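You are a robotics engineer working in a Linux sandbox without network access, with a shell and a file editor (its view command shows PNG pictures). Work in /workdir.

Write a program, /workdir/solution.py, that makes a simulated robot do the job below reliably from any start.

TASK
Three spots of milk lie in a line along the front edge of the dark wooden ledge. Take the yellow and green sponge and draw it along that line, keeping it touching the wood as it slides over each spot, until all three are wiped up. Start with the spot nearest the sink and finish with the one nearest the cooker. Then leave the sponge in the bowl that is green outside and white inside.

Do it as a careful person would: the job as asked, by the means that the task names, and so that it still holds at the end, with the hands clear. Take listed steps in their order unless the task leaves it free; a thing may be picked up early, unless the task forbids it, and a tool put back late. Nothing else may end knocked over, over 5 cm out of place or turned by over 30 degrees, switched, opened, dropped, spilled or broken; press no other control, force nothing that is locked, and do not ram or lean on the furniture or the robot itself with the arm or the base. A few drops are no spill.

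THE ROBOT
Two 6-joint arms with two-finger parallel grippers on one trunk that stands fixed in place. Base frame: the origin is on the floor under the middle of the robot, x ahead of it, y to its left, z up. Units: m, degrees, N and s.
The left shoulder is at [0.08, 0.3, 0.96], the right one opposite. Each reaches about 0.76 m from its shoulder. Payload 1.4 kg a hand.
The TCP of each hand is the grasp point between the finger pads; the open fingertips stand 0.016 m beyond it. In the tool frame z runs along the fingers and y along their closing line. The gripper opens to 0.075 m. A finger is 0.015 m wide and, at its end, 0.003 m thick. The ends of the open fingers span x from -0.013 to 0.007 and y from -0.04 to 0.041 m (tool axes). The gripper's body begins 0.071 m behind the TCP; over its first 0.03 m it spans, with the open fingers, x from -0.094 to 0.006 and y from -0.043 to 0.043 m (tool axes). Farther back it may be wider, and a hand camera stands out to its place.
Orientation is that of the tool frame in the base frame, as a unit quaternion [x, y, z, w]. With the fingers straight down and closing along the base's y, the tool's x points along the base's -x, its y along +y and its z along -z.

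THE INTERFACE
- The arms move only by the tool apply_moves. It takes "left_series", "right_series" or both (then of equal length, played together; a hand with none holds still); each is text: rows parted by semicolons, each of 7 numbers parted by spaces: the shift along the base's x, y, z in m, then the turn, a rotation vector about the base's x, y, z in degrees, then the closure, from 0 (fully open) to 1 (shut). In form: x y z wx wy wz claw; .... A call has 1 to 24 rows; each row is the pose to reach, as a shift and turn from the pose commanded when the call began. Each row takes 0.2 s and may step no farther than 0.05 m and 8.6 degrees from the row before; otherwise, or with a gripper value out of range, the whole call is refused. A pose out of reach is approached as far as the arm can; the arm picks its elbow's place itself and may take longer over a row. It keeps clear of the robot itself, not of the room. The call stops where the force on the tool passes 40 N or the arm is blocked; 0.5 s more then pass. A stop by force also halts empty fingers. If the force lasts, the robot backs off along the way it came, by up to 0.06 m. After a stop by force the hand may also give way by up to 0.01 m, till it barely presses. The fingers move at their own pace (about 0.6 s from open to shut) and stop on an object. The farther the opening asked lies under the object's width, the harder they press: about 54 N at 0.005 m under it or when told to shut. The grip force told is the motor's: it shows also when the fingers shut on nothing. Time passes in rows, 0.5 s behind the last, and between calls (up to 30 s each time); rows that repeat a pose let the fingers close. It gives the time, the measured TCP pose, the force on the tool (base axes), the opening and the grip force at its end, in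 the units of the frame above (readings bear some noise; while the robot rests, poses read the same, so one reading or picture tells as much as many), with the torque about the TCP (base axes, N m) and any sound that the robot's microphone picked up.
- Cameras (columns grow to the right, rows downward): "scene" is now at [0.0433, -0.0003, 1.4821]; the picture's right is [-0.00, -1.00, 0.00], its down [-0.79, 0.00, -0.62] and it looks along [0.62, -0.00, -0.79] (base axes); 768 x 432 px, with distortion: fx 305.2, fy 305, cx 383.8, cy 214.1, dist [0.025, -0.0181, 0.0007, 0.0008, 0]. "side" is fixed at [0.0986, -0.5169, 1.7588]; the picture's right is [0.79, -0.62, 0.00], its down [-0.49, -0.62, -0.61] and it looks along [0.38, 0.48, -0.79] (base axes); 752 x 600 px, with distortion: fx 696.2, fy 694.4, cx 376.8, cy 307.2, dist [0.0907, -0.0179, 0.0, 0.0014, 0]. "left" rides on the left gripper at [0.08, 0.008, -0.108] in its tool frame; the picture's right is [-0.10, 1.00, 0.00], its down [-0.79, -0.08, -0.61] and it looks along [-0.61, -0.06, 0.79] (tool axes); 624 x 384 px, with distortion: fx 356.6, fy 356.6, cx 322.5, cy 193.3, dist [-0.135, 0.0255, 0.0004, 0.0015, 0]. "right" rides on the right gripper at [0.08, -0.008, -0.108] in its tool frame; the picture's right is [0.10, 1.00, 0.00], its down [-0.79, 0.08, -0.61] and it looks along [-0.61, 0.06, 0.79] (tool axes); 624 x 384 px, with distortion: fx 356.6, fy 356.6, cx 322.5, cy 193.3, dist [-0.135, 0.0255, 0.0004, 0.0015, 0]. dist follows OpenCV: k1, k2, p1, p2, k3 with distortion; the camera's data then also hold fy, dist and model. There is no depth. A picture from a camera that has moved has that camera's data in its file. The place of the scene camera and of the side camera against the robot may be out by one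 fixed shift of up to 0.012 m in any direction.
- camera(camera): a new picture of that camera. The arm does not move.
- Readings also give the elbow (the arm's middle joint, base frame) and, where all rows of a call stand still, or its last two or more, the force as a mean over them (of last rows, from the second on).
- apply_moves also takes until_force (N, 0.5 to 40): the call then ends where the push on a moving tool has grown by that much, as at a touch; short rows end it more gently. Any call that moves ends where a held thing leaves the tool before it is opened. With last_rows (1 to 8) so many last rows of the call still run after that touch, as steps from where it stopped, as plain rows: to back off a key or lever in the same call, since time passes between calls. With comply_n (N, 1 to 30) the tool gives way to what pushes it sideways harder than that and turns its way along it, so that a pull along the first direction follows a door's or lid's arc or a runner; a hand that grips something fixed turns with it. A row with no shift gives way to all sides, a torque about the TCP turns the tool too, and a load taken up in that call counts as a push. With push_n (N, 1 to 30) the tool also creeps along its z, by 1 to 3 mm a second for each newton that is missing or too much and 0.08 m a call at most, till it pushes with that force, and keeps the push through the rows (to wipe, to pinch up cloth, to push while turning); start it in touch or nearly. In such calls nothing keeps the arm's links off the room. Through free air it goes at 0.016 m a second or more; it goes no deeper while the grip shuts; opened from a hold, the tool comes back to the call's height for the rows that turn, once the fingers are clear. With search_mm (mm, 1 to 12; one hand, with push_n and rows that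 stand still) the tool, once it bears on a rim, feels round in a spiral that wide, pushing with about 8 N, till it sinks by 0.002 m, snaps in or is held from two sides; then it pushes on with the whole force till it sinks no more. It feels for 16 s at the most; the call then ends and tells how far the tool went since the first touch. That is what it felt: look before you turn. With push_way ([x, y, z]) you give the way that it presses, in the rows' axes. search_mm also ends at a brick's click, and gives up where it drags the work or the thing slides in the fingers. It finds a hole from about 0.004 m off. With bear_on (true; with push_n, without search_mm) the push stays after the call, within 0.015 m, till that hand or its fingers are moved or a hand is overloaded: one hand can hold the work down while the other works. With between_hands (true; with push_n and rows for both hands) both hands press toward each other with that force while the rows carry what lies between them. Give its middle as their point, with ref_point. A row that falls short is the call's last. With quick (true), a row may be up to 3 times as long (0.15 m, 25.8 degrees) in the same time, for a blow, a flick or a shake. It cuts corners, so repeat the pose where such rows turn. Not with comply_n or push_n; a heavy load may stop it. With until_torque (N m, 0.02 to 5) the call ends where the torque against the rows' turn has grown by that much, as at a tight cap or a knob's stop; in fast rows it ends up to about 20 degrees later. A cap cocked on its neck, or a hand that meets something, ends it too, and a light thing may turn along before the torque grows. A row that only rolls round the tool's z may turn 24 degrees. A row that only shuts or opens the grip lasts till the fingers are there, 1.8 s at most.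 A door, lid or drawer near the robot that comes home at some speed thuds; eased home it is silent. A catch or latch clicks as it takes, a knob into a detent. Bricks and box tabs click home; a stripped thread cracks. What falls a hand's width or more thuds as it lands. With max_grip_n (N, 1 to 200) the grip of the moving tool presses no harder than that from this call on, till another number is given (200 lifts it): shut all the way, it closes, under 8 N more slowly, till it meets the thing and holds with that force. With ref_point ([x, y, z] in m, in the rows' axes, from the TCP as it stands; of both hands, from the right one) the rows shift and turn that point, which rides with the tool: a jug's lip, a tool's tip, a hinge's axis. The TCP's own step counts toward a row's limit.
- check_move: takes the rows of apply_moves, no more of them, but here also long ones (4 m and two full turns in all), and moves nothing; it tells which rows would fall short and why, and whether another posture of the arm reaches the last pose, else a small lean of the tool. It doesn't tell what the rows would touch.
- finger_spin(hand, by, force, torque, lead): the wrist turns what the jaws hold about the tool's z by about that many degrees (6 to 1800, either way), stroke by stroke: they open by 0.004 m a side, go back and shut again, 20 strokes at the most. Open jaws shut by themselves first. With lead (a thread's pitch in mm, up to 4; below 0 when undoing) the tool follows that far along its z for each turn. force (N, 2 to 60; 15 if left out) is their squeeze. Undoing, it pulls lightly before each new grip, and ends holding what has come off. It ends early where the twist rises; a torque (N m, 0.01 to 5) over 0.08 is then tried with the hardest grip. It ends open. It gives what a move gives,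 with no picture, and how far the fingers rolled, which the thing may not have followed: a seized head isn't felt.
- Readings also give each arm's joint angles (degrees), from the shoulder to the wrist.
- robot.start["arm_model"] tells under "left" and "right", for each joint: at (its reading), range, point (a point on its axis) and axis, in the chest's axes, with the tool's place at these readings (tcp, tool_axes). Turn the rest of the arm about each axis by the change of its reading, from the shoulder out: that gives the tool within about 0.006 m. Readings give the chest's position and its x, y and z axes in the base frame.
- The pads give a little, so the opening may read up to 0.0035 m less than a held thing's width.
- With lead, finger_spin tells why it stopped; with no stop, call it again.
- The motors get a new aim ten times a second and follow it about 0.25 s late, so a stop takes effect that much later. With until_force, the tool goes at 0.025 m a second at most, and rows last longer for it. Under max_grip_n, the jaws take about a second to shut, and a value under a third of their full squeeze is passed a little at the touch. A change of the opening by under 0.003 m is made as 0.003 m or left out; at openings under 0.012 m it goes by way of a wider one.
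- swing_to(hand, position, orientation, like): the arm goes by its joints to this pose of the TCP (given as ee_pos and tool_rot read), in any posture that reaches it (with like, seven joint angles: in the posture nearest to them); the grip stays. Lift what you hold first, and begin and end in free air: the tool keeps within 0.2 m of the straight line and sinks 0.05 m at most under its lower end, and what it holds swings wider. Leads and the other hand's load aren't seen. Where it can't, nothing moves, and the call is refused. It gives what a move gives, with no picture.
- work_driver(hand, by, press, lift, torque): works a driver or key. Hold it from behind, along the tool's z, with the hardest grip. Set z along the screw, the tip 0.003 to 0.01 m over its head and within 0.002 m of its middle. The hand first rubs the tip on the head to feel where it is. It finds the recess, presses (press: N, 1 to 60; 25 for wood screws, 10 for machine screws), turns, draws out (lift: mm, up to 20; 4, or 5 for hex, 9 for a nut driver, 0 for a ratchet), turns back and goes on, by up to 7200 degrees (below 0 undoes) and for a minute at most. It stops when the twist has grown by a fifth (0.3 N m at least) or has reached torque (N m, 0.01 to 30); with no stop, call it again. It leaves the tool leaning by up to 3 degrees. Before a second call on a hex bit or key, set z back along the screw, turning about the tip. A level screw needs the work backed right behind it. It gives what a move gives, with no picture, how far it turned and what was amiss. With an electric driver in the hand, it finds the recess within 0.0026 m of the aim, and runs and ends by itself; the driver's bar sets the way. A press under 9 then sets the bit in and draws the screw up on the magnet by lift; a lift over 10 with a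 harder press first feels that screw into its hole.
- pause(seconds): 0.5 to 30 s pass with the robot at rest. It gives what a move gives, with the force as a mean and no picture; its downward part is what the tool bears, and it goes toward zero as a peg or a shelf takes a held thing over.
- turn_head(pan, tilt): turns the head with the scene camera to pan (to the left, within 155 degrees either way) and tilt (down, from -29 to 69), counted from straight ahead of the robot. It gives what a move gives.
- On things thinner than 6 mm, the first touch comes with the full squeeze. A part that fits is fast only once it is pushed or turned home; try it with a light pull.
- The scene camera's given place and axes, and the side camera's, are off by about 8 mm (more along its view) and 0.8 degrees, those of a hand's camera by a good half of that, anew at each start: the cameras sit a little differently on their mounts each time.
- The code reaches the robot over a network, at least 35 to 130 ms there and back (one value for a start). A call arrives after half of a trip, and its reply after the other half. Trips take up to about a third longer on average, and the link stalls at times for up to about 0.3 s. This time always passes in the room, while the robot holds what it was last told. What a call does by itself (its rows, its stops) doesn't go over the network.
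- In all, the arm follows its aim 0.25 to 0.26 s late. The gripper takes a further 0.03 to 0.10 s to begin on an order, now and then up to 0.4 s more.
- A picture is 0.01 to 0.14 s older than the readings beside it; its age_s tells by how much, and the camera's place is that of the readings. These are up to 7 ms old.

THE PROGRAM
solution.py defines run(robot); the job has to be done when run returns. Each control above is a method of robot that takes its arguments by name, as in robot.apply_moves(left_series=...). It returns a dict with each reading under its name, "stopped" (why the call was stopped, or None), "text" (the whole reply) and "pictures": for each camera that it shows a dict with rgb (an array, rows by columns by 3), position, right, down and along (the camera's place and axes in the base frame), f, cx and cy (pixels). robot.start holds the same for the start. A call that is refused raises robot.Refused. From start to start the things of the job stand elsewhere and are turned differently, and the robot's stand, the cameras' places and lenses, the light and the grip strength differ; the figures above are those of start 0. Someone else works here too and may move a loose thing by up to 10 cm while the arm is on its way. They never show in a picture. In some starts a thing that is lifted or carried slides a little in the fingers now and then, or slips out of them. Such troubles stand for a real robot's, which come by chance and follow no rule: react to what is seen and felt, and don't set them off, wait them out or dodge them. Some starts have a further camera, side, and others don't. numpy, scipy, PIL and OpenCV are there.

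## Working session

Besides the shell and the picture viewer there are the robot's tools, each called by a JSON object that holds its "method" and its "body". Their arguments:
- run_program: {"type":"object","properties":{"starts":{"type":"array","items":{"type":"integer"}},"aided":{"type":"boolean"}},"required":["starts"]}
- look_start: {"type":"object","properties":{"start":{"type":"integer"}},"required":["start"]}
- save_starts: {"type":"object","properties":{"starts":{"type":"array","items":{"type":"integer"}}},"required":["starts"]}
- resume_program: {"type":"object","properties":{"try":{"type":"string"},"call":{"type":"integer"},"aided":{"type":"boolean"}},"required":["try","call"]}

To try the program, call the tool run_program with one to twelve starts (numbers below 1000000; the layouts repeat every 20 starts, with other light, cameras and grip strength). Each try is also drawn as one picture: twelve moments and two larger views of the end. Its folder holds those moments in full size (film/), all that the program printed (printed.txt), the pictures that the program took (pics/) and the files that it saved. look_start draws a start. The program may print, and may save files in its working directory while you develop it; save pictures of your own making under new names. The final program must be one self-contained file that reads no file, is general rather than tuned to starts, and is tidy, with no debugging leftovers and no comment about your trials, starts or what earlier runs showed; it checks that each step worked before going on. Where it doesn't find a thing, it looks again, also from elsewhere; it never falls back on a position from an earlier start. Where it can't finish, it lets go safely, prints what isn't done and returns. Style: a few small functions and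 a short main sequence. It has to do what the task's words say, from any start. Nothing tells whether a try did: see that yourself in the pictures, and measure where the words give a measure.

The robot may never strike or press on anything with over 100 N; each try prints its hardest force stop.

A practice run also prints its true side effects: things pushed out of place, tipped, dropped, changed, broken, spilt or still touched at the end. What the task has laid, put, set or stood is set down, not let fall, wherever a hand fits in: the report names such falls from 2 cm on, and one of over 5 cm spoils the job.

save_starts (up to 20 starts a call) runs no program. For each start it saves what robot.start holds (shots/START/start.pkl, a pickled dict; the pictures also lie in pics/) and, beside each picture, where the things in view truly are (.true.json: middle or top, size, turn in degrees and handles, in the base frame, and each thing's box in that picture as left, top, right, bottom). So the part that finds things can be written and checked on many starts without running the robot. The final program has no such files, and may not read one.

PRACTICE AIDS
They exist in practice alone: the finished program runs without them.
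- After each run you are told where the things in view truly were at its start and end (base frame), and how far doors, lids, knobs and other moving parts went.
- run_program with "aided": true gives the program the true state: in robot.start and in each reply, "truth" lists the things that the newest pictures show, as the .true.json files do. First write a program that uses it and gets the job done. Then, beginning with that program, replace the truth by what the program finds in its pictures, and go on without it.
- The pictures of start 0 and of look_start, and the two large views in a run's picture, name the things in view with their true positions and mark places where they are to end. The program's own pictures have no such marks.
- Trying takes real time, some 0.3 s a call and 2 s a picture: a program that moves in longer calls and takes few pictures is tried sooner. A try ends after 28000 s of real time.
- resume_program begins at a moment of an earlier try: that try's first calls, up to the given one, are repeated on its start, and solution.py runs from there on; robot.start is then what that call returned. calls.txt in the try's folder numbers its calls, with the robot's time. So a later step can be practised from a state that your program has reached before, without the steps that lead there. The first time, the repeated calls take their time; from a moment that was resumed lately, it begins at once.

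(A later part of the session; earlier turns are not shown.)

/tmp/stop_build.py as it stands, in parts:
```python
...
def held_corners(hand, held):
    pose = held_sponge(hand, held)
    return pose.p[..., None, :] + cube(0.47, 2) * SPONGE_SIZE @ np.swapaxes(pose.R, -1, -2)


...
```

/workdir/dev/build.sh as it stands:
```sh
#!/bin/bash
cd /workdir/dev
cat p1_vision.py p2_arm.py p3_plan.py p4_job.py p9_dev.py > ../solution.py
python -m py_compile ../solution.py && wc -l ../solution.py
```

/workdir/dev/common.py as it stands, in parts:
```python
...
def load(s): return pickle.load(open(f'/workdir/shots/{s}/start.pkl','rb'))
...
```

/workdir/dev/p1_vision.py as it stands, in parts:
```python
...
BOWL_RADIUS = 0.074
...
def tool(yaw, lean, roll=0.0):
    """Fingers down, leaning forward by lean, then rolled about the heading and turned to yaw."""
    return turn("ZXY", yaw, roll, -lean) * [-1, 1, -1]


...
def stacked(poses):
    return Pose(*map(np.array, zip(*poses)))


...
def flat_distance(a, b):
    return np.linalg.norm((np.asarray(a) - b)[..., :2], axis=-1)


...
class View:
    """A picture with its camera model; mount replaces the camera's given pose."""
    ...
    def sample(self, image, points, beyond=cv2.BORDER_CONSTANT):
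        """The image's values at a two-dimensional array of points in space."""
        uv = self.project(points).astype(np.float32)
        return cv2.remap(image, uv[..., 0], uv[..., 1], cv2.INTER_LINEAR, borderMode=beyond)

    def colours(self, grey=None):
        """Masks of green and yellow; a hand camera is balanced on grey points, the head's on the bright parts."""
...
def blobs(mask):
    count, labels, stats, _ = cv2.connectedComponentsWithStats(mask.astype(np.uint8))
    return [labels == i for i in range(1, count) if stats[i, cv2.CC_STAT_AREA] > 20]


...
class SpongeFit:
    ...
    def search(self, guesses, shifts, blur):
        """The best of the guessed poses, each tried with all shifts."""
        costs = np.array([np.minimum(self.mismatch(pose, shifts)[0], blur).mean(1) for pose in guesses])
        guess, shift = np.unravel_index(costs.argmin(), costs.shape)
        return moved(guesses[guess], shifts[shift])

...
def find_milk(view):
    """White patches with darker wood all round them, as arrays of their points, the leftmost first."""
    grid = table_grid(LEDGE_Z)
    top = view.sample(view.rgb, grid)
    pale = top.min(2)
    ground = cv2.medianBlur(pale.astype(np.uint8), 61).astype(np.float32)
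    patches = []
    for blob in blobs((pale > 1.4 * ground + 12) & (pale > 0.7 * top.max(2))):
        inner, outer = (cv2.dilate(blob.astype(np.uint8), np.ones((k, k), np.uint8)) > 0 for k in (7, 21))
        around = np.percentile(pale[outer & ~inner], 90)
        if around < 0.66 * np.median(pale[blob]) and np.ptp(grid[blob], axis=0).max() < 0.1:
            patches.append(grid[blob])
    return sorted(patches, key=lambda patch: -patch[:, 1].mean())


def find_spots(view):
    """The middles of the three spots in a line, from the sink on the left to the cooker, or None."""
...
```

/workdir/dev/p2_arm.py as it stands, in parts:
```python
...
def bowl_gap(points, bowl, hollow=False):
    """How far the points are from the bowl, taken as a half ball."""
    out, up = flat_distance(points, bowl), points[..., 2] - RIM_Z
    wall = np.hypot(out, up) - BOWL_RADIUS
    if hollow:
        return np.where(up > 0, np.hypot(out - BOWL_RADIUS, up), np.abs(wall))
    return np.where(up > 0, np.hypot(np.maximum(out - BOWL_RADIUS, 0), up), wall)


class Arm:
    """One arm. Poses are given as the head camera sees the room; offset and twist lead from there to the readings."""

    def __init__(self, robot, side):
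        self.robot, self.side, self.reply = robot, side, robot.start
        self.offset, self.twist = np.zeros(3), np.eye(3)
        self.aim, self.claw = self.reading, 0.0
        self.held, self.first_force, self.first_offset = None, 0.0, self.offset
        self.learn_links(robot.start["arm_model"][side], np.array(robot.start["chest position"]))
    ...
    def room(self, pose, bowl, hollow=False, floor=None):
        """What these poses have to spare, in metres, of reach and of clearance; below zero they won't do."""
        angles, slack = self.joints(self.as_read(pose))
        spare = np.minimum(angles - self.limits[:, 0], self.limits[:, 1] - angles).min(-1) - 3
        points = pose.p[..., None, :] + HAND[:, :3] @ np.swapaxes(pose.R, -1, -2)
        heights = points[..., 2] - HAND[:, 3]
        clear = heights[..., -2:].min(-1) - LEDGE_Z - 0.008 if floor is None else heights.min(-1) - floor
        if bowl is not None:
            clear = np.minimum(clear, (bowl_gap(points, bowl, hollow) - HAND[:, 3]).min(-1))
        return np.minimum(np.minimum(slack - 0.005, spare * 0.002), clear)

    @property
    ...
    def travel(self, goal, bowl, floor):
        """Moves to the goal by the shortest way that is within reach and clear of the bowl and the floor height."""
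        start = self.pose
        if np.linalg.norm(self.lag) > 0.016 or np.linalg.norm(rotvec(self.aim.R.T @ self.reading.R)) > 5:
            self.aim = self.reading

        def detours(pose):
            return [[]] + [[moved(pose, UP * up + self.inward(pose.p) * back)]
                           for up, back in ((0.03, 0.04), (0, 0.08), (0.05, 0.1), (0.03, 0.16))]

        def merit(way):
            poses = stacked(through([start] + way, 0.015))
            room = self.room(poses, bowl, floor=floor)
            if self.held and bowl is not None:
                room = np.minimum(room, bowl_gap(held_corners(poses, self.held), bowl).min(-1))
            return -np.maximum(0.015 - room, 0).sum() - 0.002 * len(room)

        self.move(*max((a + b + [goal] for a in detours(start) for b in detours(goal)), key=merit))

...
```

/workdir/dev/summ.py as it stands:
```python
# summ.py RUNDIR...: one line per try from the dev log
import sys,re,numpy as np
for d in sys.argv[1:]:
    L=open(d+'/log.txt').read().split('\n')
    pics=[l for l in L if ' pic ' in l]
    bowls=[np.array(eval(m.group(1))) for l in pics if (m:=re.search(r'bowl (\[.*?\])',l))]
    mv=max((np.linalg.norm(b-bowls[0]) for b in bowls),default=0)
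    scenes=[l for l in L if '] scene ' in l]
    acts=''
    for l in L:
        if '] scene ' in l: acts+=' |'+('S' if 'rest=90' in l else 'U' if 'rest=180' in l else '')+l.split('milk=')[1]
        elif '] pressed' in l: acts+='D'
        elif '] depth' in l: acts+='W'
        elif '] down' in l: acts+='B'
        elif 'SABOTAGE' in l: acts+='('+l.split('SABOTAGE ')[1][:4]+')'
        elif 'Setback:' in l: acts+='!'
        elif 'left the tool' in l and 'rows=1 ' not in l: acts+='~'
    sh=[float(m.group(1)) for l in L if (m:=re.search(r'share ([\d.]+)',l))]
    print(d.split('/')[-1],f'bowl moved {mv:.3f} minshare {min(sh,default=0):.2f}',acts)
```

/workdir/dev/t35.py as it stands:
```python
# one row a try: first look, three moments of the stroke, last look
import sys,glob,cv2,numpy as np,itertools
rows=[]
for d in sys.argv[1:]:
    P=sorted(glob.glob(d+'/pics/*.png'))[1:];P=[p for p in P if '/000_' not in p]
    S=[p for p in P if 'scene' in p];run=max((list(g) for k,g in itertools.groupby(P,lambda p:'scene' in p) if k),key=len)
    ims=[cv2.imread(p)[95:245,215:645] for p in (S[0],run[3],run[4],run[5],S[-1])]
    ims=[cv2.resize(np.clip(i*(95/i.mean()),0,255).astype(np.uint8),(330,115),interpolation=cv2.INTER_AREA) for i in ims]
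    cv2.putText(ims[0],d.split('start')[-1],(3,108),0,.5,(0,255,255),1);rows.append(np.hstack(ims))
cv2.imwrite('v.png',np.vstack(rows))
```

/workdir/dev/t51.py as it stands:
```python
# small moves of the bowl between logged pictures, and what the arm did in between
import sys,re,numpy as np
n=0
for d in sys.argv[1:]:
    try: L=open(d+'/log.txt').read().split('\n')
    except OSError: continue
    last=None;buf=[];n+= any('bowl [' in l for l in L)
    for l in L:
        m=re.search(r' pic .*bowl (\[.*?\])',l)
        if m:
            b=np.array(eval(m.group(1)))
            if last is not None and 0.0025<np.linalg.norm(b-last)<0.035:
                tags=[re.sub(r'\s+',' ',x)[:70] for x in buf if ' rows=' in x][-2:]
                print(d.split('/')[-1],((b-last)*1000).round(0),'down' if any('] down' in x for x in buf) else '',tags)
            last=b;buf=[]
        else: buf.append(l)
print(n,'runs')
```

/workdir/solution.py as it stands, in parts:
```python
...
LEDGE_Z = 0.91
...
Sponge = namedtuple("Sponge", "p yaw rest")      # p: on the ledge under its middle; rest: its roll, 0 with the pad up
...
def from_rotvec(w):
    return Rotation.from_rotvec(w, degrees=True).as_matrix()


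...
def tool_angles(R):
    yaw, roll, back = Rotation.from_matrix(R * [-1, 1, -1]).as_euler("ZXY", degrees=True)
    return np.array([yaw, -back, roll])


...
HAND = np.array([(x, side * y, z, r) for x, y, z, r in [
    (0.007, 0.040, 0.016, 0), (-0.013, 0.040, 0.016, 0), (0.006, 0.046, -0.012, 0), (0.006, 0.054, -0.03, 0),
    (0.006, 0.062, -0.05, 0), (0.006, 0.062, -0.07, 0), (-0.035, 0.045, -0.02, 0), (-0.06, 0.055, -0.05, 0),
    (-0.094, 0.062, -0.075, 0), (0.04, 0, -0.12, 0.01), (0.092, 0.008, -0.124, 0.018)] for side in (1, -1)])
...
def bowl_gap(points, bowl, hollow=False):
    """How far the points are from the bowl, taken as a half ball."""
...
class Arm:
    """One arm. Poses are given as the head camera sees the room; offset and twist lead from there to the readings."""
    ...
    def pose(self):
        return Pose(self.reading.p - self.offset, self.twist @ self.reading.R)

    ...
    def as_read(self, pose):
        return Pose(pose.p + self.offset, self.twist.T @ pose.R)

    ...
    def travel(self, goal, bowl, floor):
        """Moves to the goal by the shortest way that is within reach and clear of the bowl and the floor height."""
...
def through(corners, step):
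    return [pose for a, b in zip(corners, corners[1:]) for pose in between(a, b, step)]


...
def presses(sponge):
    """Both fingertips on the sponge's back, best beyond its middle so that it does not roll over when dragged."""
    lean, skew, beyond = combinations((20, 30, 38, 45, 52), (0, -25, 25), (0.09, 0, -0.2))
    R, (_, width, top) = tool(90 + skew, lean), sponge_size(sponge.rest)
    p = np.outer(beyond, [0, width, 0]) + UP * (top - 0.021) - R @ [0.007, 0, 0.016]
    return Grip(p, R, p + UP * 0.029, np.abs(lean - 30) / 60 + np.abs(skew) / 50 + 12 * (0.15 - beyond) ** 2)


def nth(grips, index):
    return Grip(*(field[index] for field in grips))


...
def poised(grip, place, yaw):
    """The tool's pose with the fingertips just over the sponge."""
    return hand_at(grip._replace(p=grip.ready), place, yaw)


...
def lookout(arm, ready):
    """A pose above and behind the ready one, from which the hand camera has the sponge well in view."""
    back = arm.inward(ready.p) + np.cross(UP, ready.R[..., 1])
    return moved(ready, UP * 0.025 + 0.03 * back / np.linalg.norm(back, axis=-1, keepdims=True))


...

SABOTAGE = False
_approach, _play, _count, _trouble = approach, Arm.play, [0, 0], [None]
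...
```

View /workdir/runs/048_start141/film/03_64s.png

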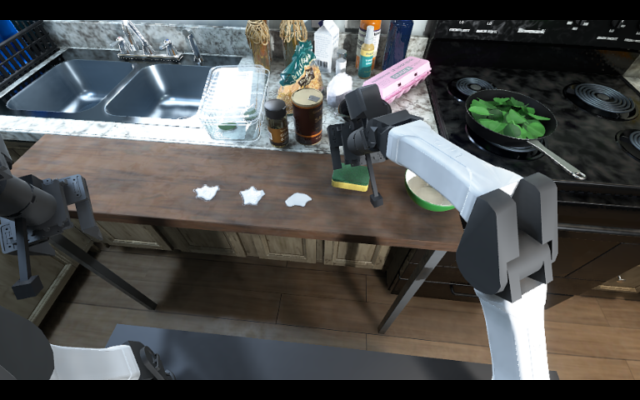

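```bash
cd /workdir/dev; cat > t52.py <<'E'
import sys,pickle,numpy as np
sys.path.insert(0,'/workdir');import solution as S
from solution import *
log=pickle.load(open('../runs/048_start141/log.pkl','rb'))
class R:
    start=log[0];Refused=Exception
arm=Arm(R,'right')
arm.offset=np.array([21.6,-11.9,-17.2])/1000;arm.twist=from_rotvec([2.4,-5.4,-2.6])
arm.reply=[r for n,c,r in log[1:] if n==35][0]
arm.aim=arm.as_read(arm.home)
print('pose',arm.pose.p,tool_angles(arm.pose.R),'lag',arm.lag)
sp=Sponge(np.array([0.5582,-0.0307,0.91]),-97.5,0);bowl=np.array([0.506,-0.238,0.978])
g=presses(sp);i=[k for k in range(len(g.cost)) if np.allclose(tool_angles(g.R[k]),[115,45,0]) and abs(g.p[k][2]-0.0303)<1e-3 and abs(g.p[k][1]-0.0002)<1e-3][0]
grip=nth(g,i);goal=lookout(arm,poised(grip,sp.p,sp.yaw))
def mv(*goals,step=0.03):
    print('corners',[c.p for c in goals])
    for p in through([arm.pose]+list(goals),0.015):
        pts=p.p+HAND[:,:3]@p.R.T;gap=bowl_gap(pts,np.array([0.51,-0.236,0.978]))-HAND[:,3]
        if gap.min()<0.035: print(p.p,tool_angles(p.R).round(0),'gap',gap.min().round(4),'ball',gap.argmin())
arm.move=mv
arm.travel(goal,bowl,LEDGE_Z+0.05)
E
python t52.py
```

```text
Traceback (most recent call last):
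  File "/workdir/dev/t52.py", line 11, in <module>
    print('pose',arm.pose.p,tool_angles(arm.pose.R),'lag',arm.lag)
                 ^^^^^^^^
  File "/workdir/solution.py", line 469, in pose
    return Pose(self.reading.p - self.offset, self.twist @ self.reading.R)
                ^^^^^^^^^^^^
  File "/workdir/solution.py", line 464, in reading
    return Pose(np.array(self.reply[self.side + "_ee_pos"]),
                         ~~~~~~~~~~^^^^^^^^^^^^^^^^^^^^^^^
KeyError: 'right_ee_pos'
```

```bash
cd /workdir/dev; grep -E '#(2[2-3]|3[2-4]) ' ../runs/048_start141/log.txt | cut -c1-200; python - <<'E'
import re
s=open('t52.py').read()
s=s.replace("arm.reply=[r for n,c,r in log[1:] if n==35][0]","arm.reply={'right_ee_pos':[0.2891,-0.4134,0.9859],'right_tool_rot':Rotation.from_matrix(tool(-7.6,15.5,-3.1)).as_quat()}")
open('t52.py','w').write(s)
E
python t52.py
```

```text
         #22 r rows=22 t=30.8 p=[0.2891, -0.4134, 0.9859] ang=[-7.6 15.5 -3.1] F=[-4.1, 3.0, -4.5] w=0.075 gf=0.0  
         #32 l rows=22 t=49.1 p=[0.2997, 0.4004, 1.0314] ang=[19.7 25.4  3. ] F=[0.3, -0.6, 0.6] w=0.075 gf=0.1  
         #33 l rows=5 t=50.7 p=[0.2604, 0.4752, 1.009] ang=[30.5 19.5  3.7] F=[-3.3, -1.8, -3.9] w=0.075 gf=0.0  
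pose [ 0.2675 -0.4015  1.0031] [-10.3317  20.4606   0.114 ] lag [-0.0025 -0.0015 -0.0169]
corners [array([ 0.46  , -0.0832,  0.9943]), array([ 0.5304, -0.045 ,  0.9943])]
[ 0.383  -0.2105  0.9978] [ 6. 35.  0.] gap 0.0328 ball 3
[ 0.3907 -0.1978  0.9974] [ 7. 36.  0.] gap 0.0248 ball 3
[ 0.3984 -0.185   0.9971] [ 9. 37.  0.] gap 0.0192 ball 3
[ 0.4061 -0.1723  0.9967] [10. 38.  0.] gap 0.0163 ball 3
[ 0.4138 -0.1596  0.9964] [11. 39.  0.] gap 0.0154 ball 3
[ 0.4215 -0.1468  0.996 ] [12. 40.  0.] gap 0.0159 ball 3
[ 0.4292 -0.1341  0.9957] [13. 41.  0.] gap 0.018 ball 3
[ 0.4369 -0.1214  0.9953] [14. 42.  0.] gap 0.0225 ball 1
[ 0.4446 -0.1086  0.995 ] [15. 43.  0.] gap 0.0289 ball 1
```

```bash
cd /workdir/dev; mkdir -p old/c048; cp p[1-4]*.py old/c048/; python - <<'E'
s=open('p2_arm.py').read()
s=s.replace('''    return np.where(up > 0, np.hypot(np.maximum(out - BOWL_RADIUS, 0), up), wall)

''','''    return np.where(up > 0, np.hypot(np.maximum(out - BOWL_RADIUS, 0), up), wall)


def hand_balls(pose):
    return pose.p[..., None, :] + HAND[:, :3] @ np.swapaxes(pose.R, -1, -2)


def hand_gap(pose, bowl, hollow=False):
    return np.inf if bowl is None else (bowl_gap(hand_balls(pose), bowl, hollow) - HAND[:, 3]).min(-1)

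''')
s=s.replace('''        points = pose.p[..., None, :] + HAND[:, :3] @ np.swapaxes(pose.R, -1, -2)
        heights = points[..., 2] - HAND[:, 3]
''','''        heights = hand_balls(pose)[..., 2] - HAND[:, 3]
''')
s=s.replace('''        if bowl is not None:
            clear = np.minimum(clear, (bowl_gap(points, bowl, hollow) - HAND[:, 3]).min(-1))
        return np.minimum(np.minimum(slack - 0.005, spare * 0.002), clear)
''','''        return np.minimum(np.minimum(slack - 0.005, spare * 0.002), np.minimum(clear, hand_gap(pose, bowl, hollow)))
''')
s=s.replace('''            room = self.room(poses, bowl, floor=floor)
            if self.held and bowl is not None:
                room = np.minimum(room, bowl_gap(held_corners(poses, self.held), bowl).min(-1))
            return -np.maximum(0.015 - room, 0).sum() - 0.002 * len(room)
''','''            room, gap = self.room(poses, bowl, floor=floor), hand_gap(poses, bowl)
            if self.held:
                gap = np.minimum(gap, bowl_gap(held_corners(poses, self.held), bowl).min(-1))
            return -np.sum(np.maximum(0.015 - room, 0) + 30 * np.maximum(0.04 - gap, 0) ** 2 + 0.002)
''')
s=s.replace('''        """Moves to the goal by the shortest way that is within reach and clear of the bowl and the floor height."""''','''        """Moves to the goal by a short way that is within reach, above the floor height and well clear of the bowl."""''')
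open('p2_arm.py','w').write(s)
d=open('p9_dev.py').read()
d+='''

_travel = Arm.travel


def spy_travel(self, goal, bowl, floor):
    move, start = self.move, self.pose

    def spy_move(*goals, **k):
        poses = stacked(through([start] + list(goals), 0.015))
        if bowl is not None:
            load = bowl_gap(held_corners(poses, self.held), bowl).min() if self.held else 9.0
            gaps = hand_gap(poses, bowl)
            log("         travel", self.side, "corners", len(goals), f"gap {gaps.min():.3f} ends {min(gaps[0], gaps[-1]):.3f} load {load:.3f}",
                f"room {self.room(poses, None).min():.3f}")
        return move(*goals, **k)
    self.move = spy_move
    try:
        return _travel(self, goal, bowl, floor)
    finally:
        del self.move


Arm.travel = spy_travel
'''
open('p9_dev.py','w').write(d)
E
./build.sh; sed -i 's/^arm.travel(goal/S._travel(arm,goal/' t52.py; python t52.py; grep -n "travel(" p4_job.py
```

```text
1174 ../solution.py
pose [ 0.2675 -0.4015  1.0031] [-10.3317  20.4606   0.114 ] lag [-0.0025 -0.0015 -0.0169]
corners [array([ 0.4425, -0.0927,  1.0443]), array([ 0.5304, -0.045 ,  0.9943])]
35:    arm.travel(lookout(arm, ready), bowl, LEDGE_Z + sponge_size(sponge.rest)[2] + 0.015)
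104:        arm.travel(arm.home, bowl, LEDGE_Z + 0.075)
110:    arm.travel(raised(arm, down), bowl, LEDGE_Z + 0.015)
162:    arm.travel(behind[0], scene.bowl, LEDGE_Z + 0.015)
193:        arm.travel(over, bowl, LEDGE_Z + 0.015)
```

```bash
cd /workdir/dev; ./build.sh; sed -i 's/^SABOTAGE = False/SABOTAGE = True/' ../solution.py; grep -n '^SABOTAGE' ../solution.py
```

```text
1174 ../solution.py
1114:SABOTAGE = True
```

{"method": "run_program", "body": {"starts": [225,226,227,228,229,230,231,232,233,234], "aided": true}}

```text
start 225: the program ran to its end; ended at 159 s after 120 calls; force stops 0; side effects: none; picture: runs/049_start225/film.png
truly, at the start (base frame, m): sponge middle [0.503, -0.057, 0.926]; cereal bowl middle [0.52, -0.212, 0.944], turned 11.0 degrees; seasoning jar middle [0.693, 0.138, 0.973], turned -20.0 degrees; spinach leaf middle [0.746, 0.322, 0.918], turned -69.0 degrees; seasoning jar flip lid middle [0.693, 0.138, 1.04], turned to -0.0 degrees (shut 0.0, open 150.0)
truly, at the end (base frame, m): sponge middle [0.521, -0.215, 0.951]; cereal bowl middle [0.52, -0.212, 0.944], turned 11.0 degrees
truly, parts that move: seasoning jar flip lid turns from 0 (shut) to 150 (open) degrees: -0 at the start, -0 to -0 on the way, -0 at the end; salt canister spout turns from 0 (shut) to 60 (open) degrees: -0 at the start, -0 to -0 on the way, -0 at the end
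Setback: the sponge does not lie where it was seen

start 226: the program ran to its end; ended at 195 s after 148 calls; force stops 0; side effects: none; picture: runs/049_start226/film.png
truly, at the start (base frame, m): sponge middle [0.5, -0.06, 0.926]; cereal bowl middle [0.462, -0.235, 0.944], turned 171.0 degrees; spinach leaf middle [0.722, -0.517, 0.979], turned 10.0 degrees; spinach leaf middle [0.729, -0.53, 0.98], turned -169.0 degrees; spinach leaf middle [0.739, -0.49, 0.971], turned -47.0 degrees; spinach leaf middle [0.743, -0.479, 0.977], turned -42.0 degrees; spinach leaf middle [0.736, -0.51, 0.968], turned -41.0 degrees; spinach leaf middle [0.73, -0.562, 0.974], turned -140.0 degrees; spinach leaf middle [0.758, -0.474, 0.969], turned -26.0 degrees; spinach leaf middle [0.767, -0.458, 0.973], turned 107.0 degrees; spinach leaf middle [0.768, -0.465, 0.975], turned 104.0 degrees; spinach leaf middle [0.742, -0.574, 0.967], turned -154.0 degrees; spinach leaf middle [0.776, -0.459, 0.967], turned -62.0 degrees; spinach leaf middle [0.779, -0.514, 0.971], turned -22.0 degrees; spinach leaf middle [0.754, -0.59, 0.972], turned -126.0 degrees; frying pan middle [0.724, -0.547, 0.979], turned -78.0 degrees
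truly, at the end (base frame, m): sponge middle [0.461, -0.236, 0.95]; cereal bowl middle [0.462, -0.235, 0.944], turned 171.0 degrees
truly, parts that move: salt canister spout turns from 0 (shut) to 60 (open) degrees: -0 at the start, -0 to -0 on the way, -0 at the end; seasoning jar flip lid turns from 0 (shut) to 150 (open) degrees: -0 at the start, -0 to -0 on the way, -0 at the end

start 227: the program ran to its end; ended at 215 s after 153 calls; force stops 0; side effects: none; picture: runs/049_start227/film.png
truly, at the start (base frame, m): sponge middle [0.579, 0.012, 0.926]; cereal bowl middle [0.572, -0.18, 0.944], turned -32.0 degrees; seasoning jar middle [0.693, 0.188, 0.973], turned -20.0 degrees; seasoning jar flip lid middle [0.693, 0.188, 1.04], turned to -0.0 degrees (shut 0.0, open 150.0); spinach leaf middle [0.746, 0.372, 0.918], turned -69.0 degrees
truly, at the end (base frame, m): sponge middle [0.57, -0.179, 0.95]; cereal bowl middle [0.572, -0.18, 0.944], turned -32.0 degrees
truly, parts that move: seasoning jar flip lid turns from 0 (shut) to 150 (open) degrees: -0 at the start, -0 to -0 on the way, -0 at the end; salt canister spout turns from 0 (shut) to 60 (open) degrees: -0 at the start, -0 to -0 on the way, -0 at the end
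Setback: the sponge slipped out of the fingers

start 228: the program ran to its end; ended at 204 s after 141 calls; force stops 0; side effects: none; picture: runs/049_start228/film.png
truly, at the start (base frame, m): sponge middle [0.517, -0.097, 0.926]; cereal bowl middle [0.65, -0.242, 0.944], turned 71.0 degrees
truly, at the end (base frame, m): sponge middle [0.655, -0.242, 0.951]; cereal bowl middle [0.65, -0.242, 0.944], turned 71.0 degrees
truly, parts that move: salt canister spout turns from 0 (shut) to 60 (open) degrees: -0 at the start, -0 to -0 on the way, -0 at the end; seasoning jar flip lid turns from 0 (shut) to 150 (open) degrees: -0 at the start, -0 to -0 on the way, -0 at the end
Setback: the sponge is too far for this grip

start 229: the program ran to its end; ended at 147 s after 106 calls; force stops 0; side effects: none; picture: runs/049_start229/film.png
truly, at the start (base frame, m): sponge middle [0.473, -0.028, 0.926]; cereal bowl middle [0.516, -0.178, 0.944], turned -88.0 degrees; seasoning jar middle [0.693, 0.188, 0.973], turned -20.0 degrees; seasoning jar flip lid middle [0.693, 0.188, 1.04], turned to -0.0 degrees (shut 0.0, open 150.0); spinach leaf middle [0.746, 0.372, 0.918], turned -69.0 degrees
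truly, at the end (base frame, m): sponge middle [0.515, -0.177, 0.95]; cereal bowl middle [0.516, -0.178, 0.944], turned -88.0 degrees
truly, parts that move: seasoning jar flip lid turns from 0 (shut) to 150 (open) degrees: -0 at the start, -0 to -0 on the way, -0 at the end; salt canister spout turns from 0 (shut) to 60 (open) degrees: -0 at the start, -0 to -0 on the way, -0 at the end

start 230: the program ran to its end; ended at 164 s after 130 calls; force stops 0; side effects: none; picture: runs/049_start230/film.png
truly, at the start (base frame, m): sponge middle [0.495, -0.034, 0.926]; cereal bowl middle [0.668, -0.113, 0.944], turned -10.0 degrees
truly, at the end (base frame, m): sponge middle [0.672, -0.11, 0.951]; cereal bowl middle [0.668, -0.114, 0.944], turned -10.0 degrees
truly, parts that move: salt canister spout turns from 0 (shut) to 60 (open) degrees: -0 at the start, -0 to -0 on the way, -0 at the end; seasoning jar flip lid turns from 0 (shut) to 150 (open) degrees: -0 at the start, -0 to -0 on the way, -0 at the end

start 231: the program ran to its end; ended at 236 s after 161 calls; force stops 0; side effects: none; picture: runs/049_start231/film.png
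truly, at the start (base frame, m): sponge middle [0.539, -0.12, 0.926]; cereal bowl middle [0.548, -0.305, 0.944], turned 158.0 degrees; spinach leaf middle [0.746, 0.272, 0.918], turned -69.0 degrees; seasoning jar middle [0.693, 0.088, 0.973], turned -20.0 degrees
truly, at the end (base frame, m): sponge middle [0.548, -0.303, 0.95]; cereal bowl middle [0.548, -0.305, 0.944], turned 158.0 degrees
truly, parts that move: seasoning jar flip lid turns from 0 (shut) to 150 (open) degrees: -0 at the start, -0 to -0 on the way, -0 at the end; salt canister spout turns from 0 (shut) to 60 (open) degrees: -0 at the start, -0 to -0 on the way, -0 at the end
Setback: the sponge does not lie where it was seen

start 232: the program ran to its end; ended at 186 s after 137 calls; force stops 0; side effects: none; picture: runs/049_start232/film.png
truly, at the start (base frame, m): sponge middle [0.576, -0.088, 0.926]; cereal bowl middle [0.582, -0.279, 0.944], turned -4.0 degrees; seasoning jar middle [0.693, 0.138, 0.973], turned -20.0 degrees; spinach leaf middle [0.746, 0.322, 0.918], turned -69.0 degrees; seasoning jar flip lid middle [0.693, 0.138, 1.04], turned to -0.0 degrees (shut 0.0, open 150.0)
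truly, at the end (base frame, m): sponge middle [0.581, -0.279, 0.95]; cereal bowl middle [0.582, -0.279, 0.944], turned -4.0 degrees
truly, parts that move: seasoning jar flip lid turns from 0 (shut) to 150 (open) degrees: -0 at the start, -0 to -0 on the way, -0 at the end; salt canister spout turns from 0 (shut) to 60 (open) degrees: -0 at the start, -0 to -0 on the way, -0 at the end

start 233: the program ran to its end; ended at 175 s after 130 calls; force stops 0; side effects: none; picture: runs/049_start233/film.png
truly, at the start (base frame, m): sponge middle [0.51, -0.079, 0.926]; cereal bowl middle [0.592, -0.261, 0.944], turned 115.0 degrees; seasoning jar middle [0.693, 0.138, 0.973], turned -20.0 degrees; spinach leaf middle [0.746, 0.322, 0.918], turned -69.0 degrees; seasoning jar flip lid middle [0.693, 0.138, 1.04], turned to -0.0 degrees (shut 0.0, open 150.0)
truly, at the end (base frame, m): sponge middle [0.594, -0.262, 0.951]; cereal bowl middle [0.592, -0.261, 0.944], turned 115.0 degrees
truly, parts that move: seasoning jar flip lid turns from 0 (shut) to 150 (open) degrees: -0 at the start, -0 to -0 on the way, -0 at the end; salt canister spout turns from 0 (shut) to 60 (open) degrees: -0 at the start, -0 to -0 on the way, -0 at the end

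start 234: the program ran to its end; ended at 241 s after 177 calls; force stops 0; side effects: none; picture: runs/049_start234/film.png
truly, at the start (base frame, m): sponge middle [0.476, -0.049, 0.926]; cereal bowl middle [0.52, -0.22, 0.944], turned -124.0 degrees; seasoning jar middle [0.693, 0.138, 0.973], turned -20.0 degrees; spinach leaf middle [0.746, 0.322, 0.918], turned -69.0 degrees; seasoning jar flip lid middle [0.693, 0.138, 1.04], turned to -0.0 degrees (shut 0.0, open 150.0)
truly, at the end (base frame, m): sponge middle [0.519, -0.22, 0.95]; cereal bowl middle [0.52, -0.22, 0.944], turned -124.0 degrees
truly, parts that move: seasoning jar flip lid turns from 0 (shut) to 150 (open) degrees: -0 at the start, -0 to -0 on the way, -0 at the end; salt canister spout turns from 0 (shut) to 60 (open) degrees: -0 at the start, -0 to -0 on the way, -0 at the end
Setback: something has been moved, at or near the sponge
```

```bash
cd /workdir/dev; python summ.py ../runs/049_*; python t51.py ../runs/049_*; cat > t53.py <<'E'
import sys,re,numpy as np
T=[];C=[]
for d in sys.argv[1:]:
    for l in open(d+'/log.txt'):
        if m:=re.search(r'travel (\w+) corners (\d) gap (\S+) ends (\S+) load (\S+) room (\S+)',l):
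            T.append((float(m[3]),float(m[4]),float(m[5]),float(m[6]),d[-3:],m[1]))
        if m:=re.search(r'clings (\w+) (\d+) (\d+) (\d+)',l):
            a,b,c=map(int,m.groups()[1:]);C.append((round(c-0.5*(a+b-c)-300),a,b,c,d[-3:]))
print(len(T),'travels; lowest gaps',sorted(T)[:6]);print('lowest loads',sorted(T,key=lambda t:t[2])[:4]);print('lowest room',sorted(T,key=lambda t:t[3])[:4])
print('clings top',sorted(C)[::-1][:4])
E
python t53.py ../runs/049_*; python t35.py ../runs/049_*
```

```text
049_start225 bowl moved 0.000 minshare 0.92 (plan) |3(roll)! |3W |0B |0
049_start226 bowl moved 0.000 minshare 0.95 (plan) |3(roll) |3W |0~B |0
049_start227 bowl moved 0.000 minshare 0.96 (plan) |3D |3(slip)! |3W |0B |0
049_start228 bowl moved 0.000 minshare 0.95 (plan) |3 |3! |3(slip)W |0B |0
049_start229 bowl moved 0.000 minshare 0.99 (plan) |3W(slip)~~ |0B |0
049_start230 bowl moved 0.001 minshare 0.96 (plan) |3(roll)W |0B |0
049_start231 bowl moved 0.000 minshare 0.37 (plan) |3D |3(roll)! |3D |3~W |0B |0
049_start232 bowl moved 0.000 minshare 0.89 (plan) |3(roll) |3W |0B |0
049_start233 bowl moved 0.000 minshare 0.97 (plan) |3D |3W(slip)~ |0B |0
049_start234 bowl moved 0.000 minshare 0.96 (plan) |3W(slip)~ |0! |1~W |0B |0
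10 runs
109 travels; lowest gaps [(0.026, 0.026, 0.029, 0.04, '226', 'right'), (0.029, 0.029, 0.023, 0.015, '234', 'right'), (0.029, 0.029, 0.023, 0.019, '226', 'right'), (0.029, 0.029, 0.023, 0.02, '232', 'right'), (0.029, 0.029, 0.023, 0.022, '225', 'right'), (0.029, 0.029, 0.023, 0.025, '227', 'right')]
lowest loads [(0.04, 0.04, 0.022, 0.017, '228', 'right'), (0.044, 0.044, 0.022, 0.019, '230', 'right'), (0.029, 0.029, 0.023, 0.022, '225', 'right'), (0.029, 0.029, 0.023, 0.019, '226', 'right')]
lowest room [(0.099, 0.099, 9.0, 0.004, '225', 'left'), (0.046, 0.058, 9.0, 0.004, '226', 'right'), (0.124, 0.124, 9.0, 0.005, '226', 'left'), (0.234, 0.234, 9.0, 0.005, '228', 'left')]
clings top [(504, 4531, 4680, 3606, '227'), (-198, 1865, 1846, 1305, '225'), (-308, 682, 649, 438, '234'), (-322, 18, 25, 0, '231')]
```

View /workdir/dev/v.png

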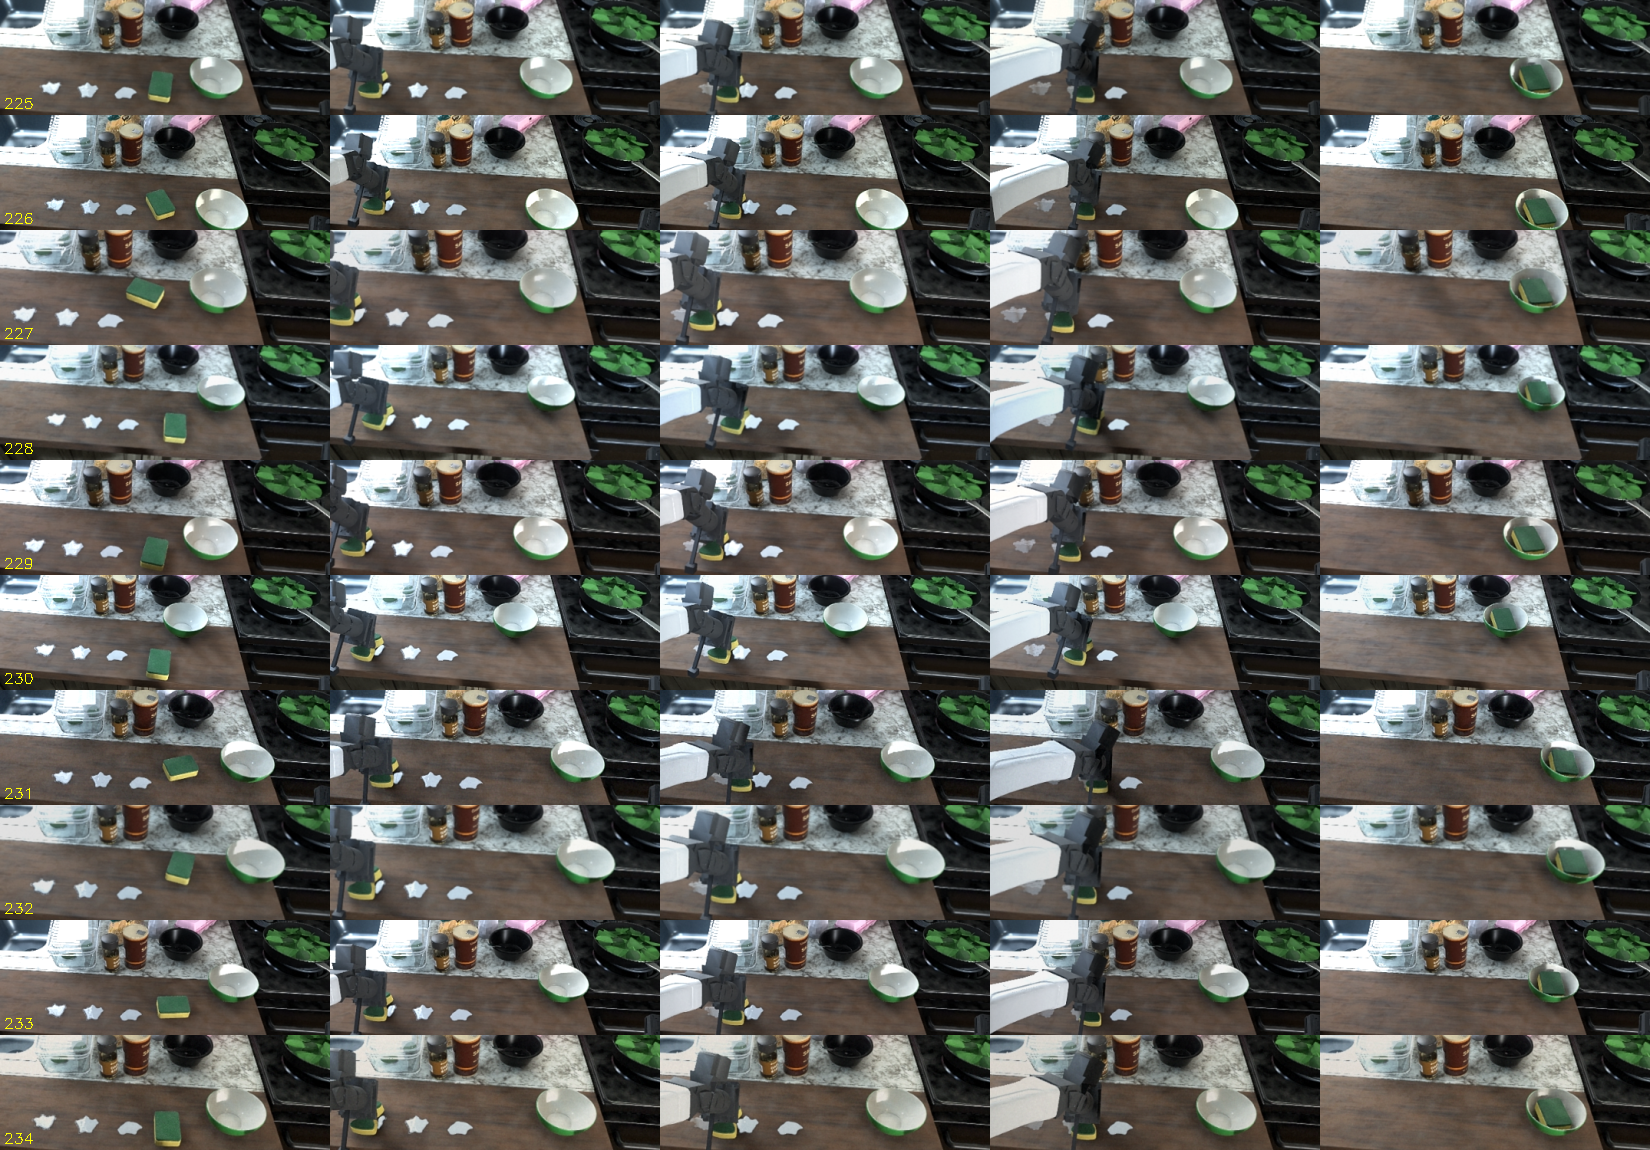

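```bash
cd /workdir/dev; grep -E 'pic .* scene|^\[|left the' ../runs/049_start234/log.txt | grep -v ' sight \|clings\|carry\|slide' | cut -c1-175 | sed -n 7,48p; echo; grep -E 'pic |^\[' ../runs/049_start227/log.txt | grep -B8 -A6 '4531 4680' | cut -c1-150
```

```text
[  37.3] lane 0.095 5
         #33 pic 8 scene sponge [0.489, 0.38, 0.947] yaw 1 top 0.966 bowl [0.52, -0.22, 0.944]
[  45.2] align [0.01  0.004 0.   ] believed [0.4844 0.3734 0.9446]
[  52.0] depth left pose=[0.4852 0.375  0.926 ] ang=[ 0.1 39.7  0.2] lag=[ 5.5  1.  12. ] F=[1.5, 0.2, 5.1] w=0.0344 gf=10.6 0
         #40 pic 9 scene sponge [0.483, 0.378, 0.927] yaw 0 top 0.943 bowl [0.52, -0.22, 0.944]
[  52.0] align [-0.002  0.     0.   ] believed [0.4894 0.375  0.9276]
[  54.1] stroke left pose=[0.4849 0.3448 0.9352] ang=[ 1.2 40.9  2. ] lag=[11.1 13.3 12.3] F=[2.3, 3.1, 2.8] w=0.0344 gf=9.9 [0.4794 0.3315 0.9339]
[  56.1] stroke left pose=[0.4807 0.2988 0.9348] ang=[ 1.1 41.3  1.5] lag=[12.8  9.8 11.9] F=[2.1, 2.5, 3.5] w=0.0344 gf=9.8 [0.479  0.289  0.9339]
         #43 pic 10 scene sponge [0.481, 0.305, 0.927] yaw -1 top 0.945 bowl [0.52, -0.22, 0.944]
[  56.1] align [0.    0.002 0.   ] believed [0.4851 0.2991 0.9277]
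[  58.1] stroke left pose=[0.4775 0.2596 0.9343] ang=[ 1.2 41.4  1.2] lag=[11.  10.6 11.4] F=[-4.2, 4.2, 1.1] w=0.0344 gf=9.8 [0.4793 0.249  0.9339]
[  60.1] stroke left pose=[0.4767 0.2192 0.9346] ang=[ 1.1 40.8  1. ] lag=[ 8.  10.2 11.7] F=[-3.6, 3.4, 1.6] w=0.0344 gf=9.7 [0.4797 0.209  0.9339]
         #46 pic 11 scene sponge [0.477, 0.223, 0.927] yaw -1 top 0.945 bowl [0.52, -0.22, 0.944]
[  60.1] align [ 0.    -0.002  0.   ] believed [0.481  0.2194 0.9277]
[  62.0] stroke left pose=[0.4781 0.1791 0.9347] ang=[ 1.  40.5  1. ] lag=[ 6.1 10.1 11.8] F=[-4.0, 4.1, 1.1] w=0.0344 gf=9.7 [0.48   0.169  0.9339]
[  64.0] stroke left pose=[0.4799 0.1383 0.935 ] ang=[ 1.2 40.5  0.8] lag=[ 7.1 10.  12.1] F=[-4.5, 4.6, 0.6] w=0.0344 gf=10.1 [0.479  0.1283 0.9339]
         #49 pic 12 scene sponge [0.48, 0.143, 0.927] yaw 0 top 0.945 bowl [0.52, -0.22, 0.944]
[  64.0] align [-0.002 -0.004  0.   ] believed [0.4842 0.1385 0.9277]
[  65.9] stroke left pose=[0.4776 0.097  0.935 ] ang=[ 1.  40.3  0.6] lag=[ 6.7  9.3 12.1] F=[-6.5, 6.5, 0.3] w=0.0344 gf=9.6 [0.478  0.0877 0.9339]
[  67.9] stroke left pose=[0.4772 0.0566 0.9345] ang=[ 1.  40.   0.6] lag=[ 6.9  9.6 11.6] F=[-3.8, 6.7, 1.6] w=0.0344 gf=10.2 [0.477  0.047  0.9339]
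         #52 pic 13 scene sponge [0.479, 0.066, 0.927] yaw 0 top 0.945 bowl [0.52, -0.22, 0.944]
[  67.9] align [0.002 0.004 0.   ] believed [0.4814 0.0567 0.9276]
[  69.8] stroke left pose=[0.4772 0.022  0.9353] ang=[ 0.9 40.1  0.5] lag=[ 7.4  9.  12.4] F=[-4.1, 4.7, 0.4] w=0.0344 gf=9.9 [0.4767 0.013  0.9339]
[  71.6] stroke left pose=[ 0.4756 -0.011   0.9351] ang=[ 0.8 39.9  0.5] lag=[ 6.6 10.  12.2] F=[-3.8, 6.7, 1.6] w=0.0344 gf=9.7 [ 0.4764 -0.021   0.9339]
[  71.6] SABOTAGE slip left pose=[ 0.4756 -0.011   0.9351] ang=[ 0.8 39.9  0.5] lag=[ 6.6 10.  12.2] F=[-3.8, 6.7, 1.6] w=0.0344 gf=9.7
         #56 l rows=4 t=74.6 p=[0.4571, 0.0106, 0.9606] ang=[ 0.4 38.9  3.4] F=[-0.2, 0.4, -0.3] w=0.0315 gf=6.7 stopped in row 4 (left hand): the held thing left the tool; th
         #58 pic 14 scene sponge [0.458, 0.01, 0.938] yaw 1 top 0.959 bowl [0.52, -0.22, 0.944]
[  75.6] hand over 0.423 [ 0.4527 -0.      0.91  ] 0.000
         #70 pic 17 scene sponge [0.452, 0.001, 0.926] yaw 3 top 0.942 bowl [0.52, -0.22, 0.944]
[  92.0] scene sponge=Sponge(p=array([ 0.4538, -0.0024,  0.91  ]), yaw=2.6194169376222756, rest=0) bowl=[ 0.521 -0.224  0.978] spots=[[0.483, 0.289], [0.484, 0.169], [0.481, 0
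[  92.0] fetch right 0.240 Held(ang=[-0. 24.  0.] p=[-0.004   0.      0.0245] yaw=3 rest=0) 
         #77 pic 20 scene sponge [0.452, 0.001, 0.926] yaw 3 top 0.942 bowl [0.52, -0.22, 0.944]
[ 107.3] entered right pose=[ 0.4469 -0.0003  0.9445] ang=[ 3.  24.7  0. ] lag=[-2.9  2.3 10. ] F=[-0.8, 0.2, 1.4] w=0.075 gf=0.1
         #84 pic 23 scene sponge [0.445, 0.004, 0.926] yaw 11 top 0.942 bowl [0.52, -0.22, 0.944]
[ 112.2] Setback: something has been moved, at or near the sponge
         #92 pic 26 scene sponge [0.445, 0.004, 0.926] yaw 11 top 0.942 bowl [0.52, -0.22, 0.944]
[ 121.3] scene sponge=Sponge(p=array([ 0.4458, -0.    ,  0.91  ]), yaw=9.627227555269616, rest=0) bowl=[ 0.521 -0.224  0.978] spots=[[0.483, 0.289], [0.484, 0.169], [0.481, 0.
[ 121.3] fetch left 0.100 Held(ang=[-0. 34.  0.] p=[-0.004   0.      0.0242] yaw=10 rest=0) 
         #98 pic 29 scene sponge [0.445, 0.004, 0.926] yaw 11 top 0.942 bowl [0.52, -0.22, 0.944]
[ 134.1] entered left pose=[ 0.441  -0.002   0.9419] ang=[ 9.9 34.8 -0.5] lag=[-0.9 -1.3  7.7] F=[0.2, -0.5, 1.2] w=0.075 gf=0.1
         #103 l rows=3 t=139.5 p=[0.4499, 0.0081, 0.9471] ang=[ 9.1 33.6  2.8] F=[1.0, 0.0, 0.2] w=0.0344 gf=9.4 stopped in row 3 (left hand): the held thing left the tool; th
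[ 144.2] lane 0.095 10

[  59.8] sight offset [-2.  -3.9 -3.5] twist [ 0.1 -2.4 -2.2] share 0.979 left pose=[ 0.458  -0.0139  0.9696] ang=[-59.2  30.2  -0.1] lag=[0.5 0.1 3.1
         #42 pic 13 scene sponge [0.465, -0.03, 0.926] yaw -58 top 0.942 bowl [0.572, -0.18, 0.944]
[  62.2] entered left pose=[ 0.4662 -0.0257  0.9401] ang=[-59.3  30.3  -0.1] lag=[-0.4  2.2  5.7] F=[-3.1, 3.1, -0.4] w=0.0749 gf=0.1
[  70.8] lane 0.095 10
[  70.8] SABOTAGE slip left pose=[ 0.4435 -0.0095  0.9622] ang=[-59.   29.4  -0.3] lag=[-0.5 -0.4 -7.9] F=[-0.2, -0.1, -2.5] w=0.0338 gf=9.6
[  73.8] Setback: the sponge slipped out of the fingers
         #55 pic 14 left sponge [0.444, -0.013, 0.926] yaw -58 top 0.942 bowl [0.572, -0.18, 0.944]
         #57 pic 15 left sponge [0.444, -0.013, 0.926] yaw -58 top 0.942 bowl [0.572, -0.18, 0.944]
[  77.2] clings left 4531 4680 3606
         #61 pic 16 left sponge [0.444, -0.013, 0.926] yaw -58 top 0.942 bowl [0.572, -0.18, 0.944]
         #63 pic 17 left sponge [0.444, -0.013, 0.926] yaw -58 top 0.942 bowl [0.572, -0.18, 0.944]
[  85.4] clings left 4040 4908 2169
         #66 pic 18 scene sponge [0.444, -0.013, 0.926] yaw -58 top 0.942 bowl [0.572, -0.18, 0.944]
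[  91.5] scene sponge=Sponge(p=array([ 0.447 , -0.0144,  0.91  ]), yaw=122.40365070542371, rest=0) bowl=[ 0.576 -0.184  0.978] spots=[[0.488, 0.347], 
[  91.5] fetch left 0.033 Held(ang=[-0. 30.  0.] p=[-0.004   0.      0.0244] yaw=-58 rest=0) 
```

```bash
cd /workdir/dev; cat > t54.py <<'E'
import sys,pickle,numpy as np,cv2
sys.path.insert(0,'/workdir');from solution import *
log=pickle.load(open('../runs/049_start234/log.pkl','rb'))[1:]
ims=[]
for k in (17,20,23,26):
    v=View(log[k][2]['pictures']['scene']);m=find_milk(v)
    print(k,[(p.mean(0).round(3)[:2].tolist(),len(p)) for p in m])
    im=cv2.resize(v.rgb[160:240,350:480].astype(np.uint8),None,fx=3,fy=3,interpolation=cv2.INTER_CUBIC);ims.append(im[...,::-1])
cv2.imwrite('v2.png',np.hstack(ims))
E
python t54.py
```

```text
17 [([0.328, 0.417], 106), ([0.739, -0.538], 217)]
20 [([0.328, 0.417], 98), ([0.697, 0.086], 633), ([0.769, 0.019], 146), ([0.288, -0.209], 86), ([0.285, -0.382], 51), ([0.785, -0.448], 198), ([0.732, -0.466], 53), ([0.739, -0.538], 218)]
23 [([0.328, 0.413], 81), ([0.691, 0.085], 647), ([0.755, 0.017], 83), ([0.31, -0.228], 266), ([0.739, -0.538], 218)]
26 [([0.328, 0.417], 109), ([0.451, 0.033], 24), ([0.739, -0.538], 217)]
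```

View /workdir/dev/v2.png

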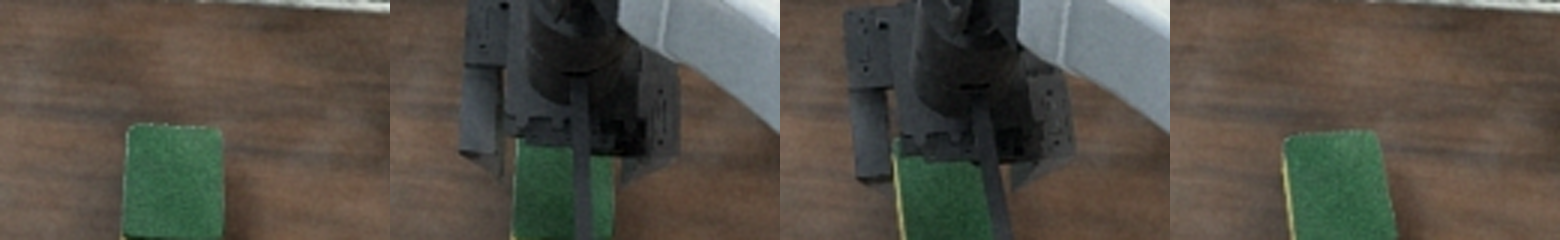

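```bash
cd /workdir/dev; cp ../solution.py old/sol049.py; python - <<'E'
s=open('p1_vision.py').read()
s=s.replace('''    patches = []
    for blob in blobs((pale > 1.4 * ground + 12) & (pale > 0.7 * top.max(2))):
''','''    beside_green = view.sample(cv2.dilate(view.colours()[0], np.ones((7, 7), np.uint8)), grid) > 0
    patches = []
    for blob in blobs((pale > 1.4 * ground + 12) & (pale > 0.7 * top.max(2)) & ~beside_green):
''')
open('p1_vision.py','w').write(s)
E
./build.sh; cat > t55.py <<'E'
import sys,glob,pickle,re,numpy as np
sys.path.insert(0,'/workdir');sys.path.insert(0,'old');import solution as N, sol049 as O
from multiprocessing import Pool
def one(d):
    try: L=open(d+'/log.txt').read().split('\n');log=pickle.load(open(d+'/log.pkl','rb'))[1:]
    except Exception: return []
    out=[];k=None;line=None
    for l in L:
        if m:=re.search(r' pic (\d+) scene',l): k=int(m[1])
        if '] scene ' in l and k is not None:
            v=N.View(log[k][2]['pictures']['scene'])
            if line is None:
                line=O.find_spots(v);new=N.find_spots(v)
                if line is None: return out
                out.append(('spots',d[-12:],k,9 if new is None else float(np.abs(new-line).max())))
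            a,b=([len(p) for p in M.find_milk(v) if N.flat_distance(line,p.mean(0)).min()<0.05] for M in (O,N))
            out.append(('milk',d[-12:],k,a,b))
    return out
with Pool(4) as p: R=sum(p.map(one,sorted(glob.glob('../runs/0[234]*_start*'))),[])
S=[r for r in R if r[0]=='spots'];M=[r for r in R if r[0]=='milk']
print(len(S),'first looks; largest changes',sorted(S,key=lambda r:-r[3])[:4])
print(len(M),'looks; count differs:',[r[1:] for r in M if len(r[3])!=len(r[4])])
print('small patches:',[r[1:] for r in M if r[4] and min(r[4])<150][:12])
E
time python t55.py
```

```text
1175 ../solution.py
116 first looks; largest changes [('spots', '20_start1010', 0, 0.0), ('spots', '20_start1015', 0, 0.0), ('spots', '/020_start90', 0, 0.0), ('spots', '23_start1010', 0, 0.0)]
481 looks; count differs: [('049_start234', 26, [24], [])]
small patches: [('031_start137', 6, [76, 658, 589], [76, 658, 589]), ('031_start137', 14, [75, 661, 589], [75, 661, 589]), ('031_start137', 16, [75, 662, 587], [75, 662, 587]), ('047_start216', 28, [28], [28])]
real	0m58.914s
user	1m37.898s
sys	0m12.856s
```

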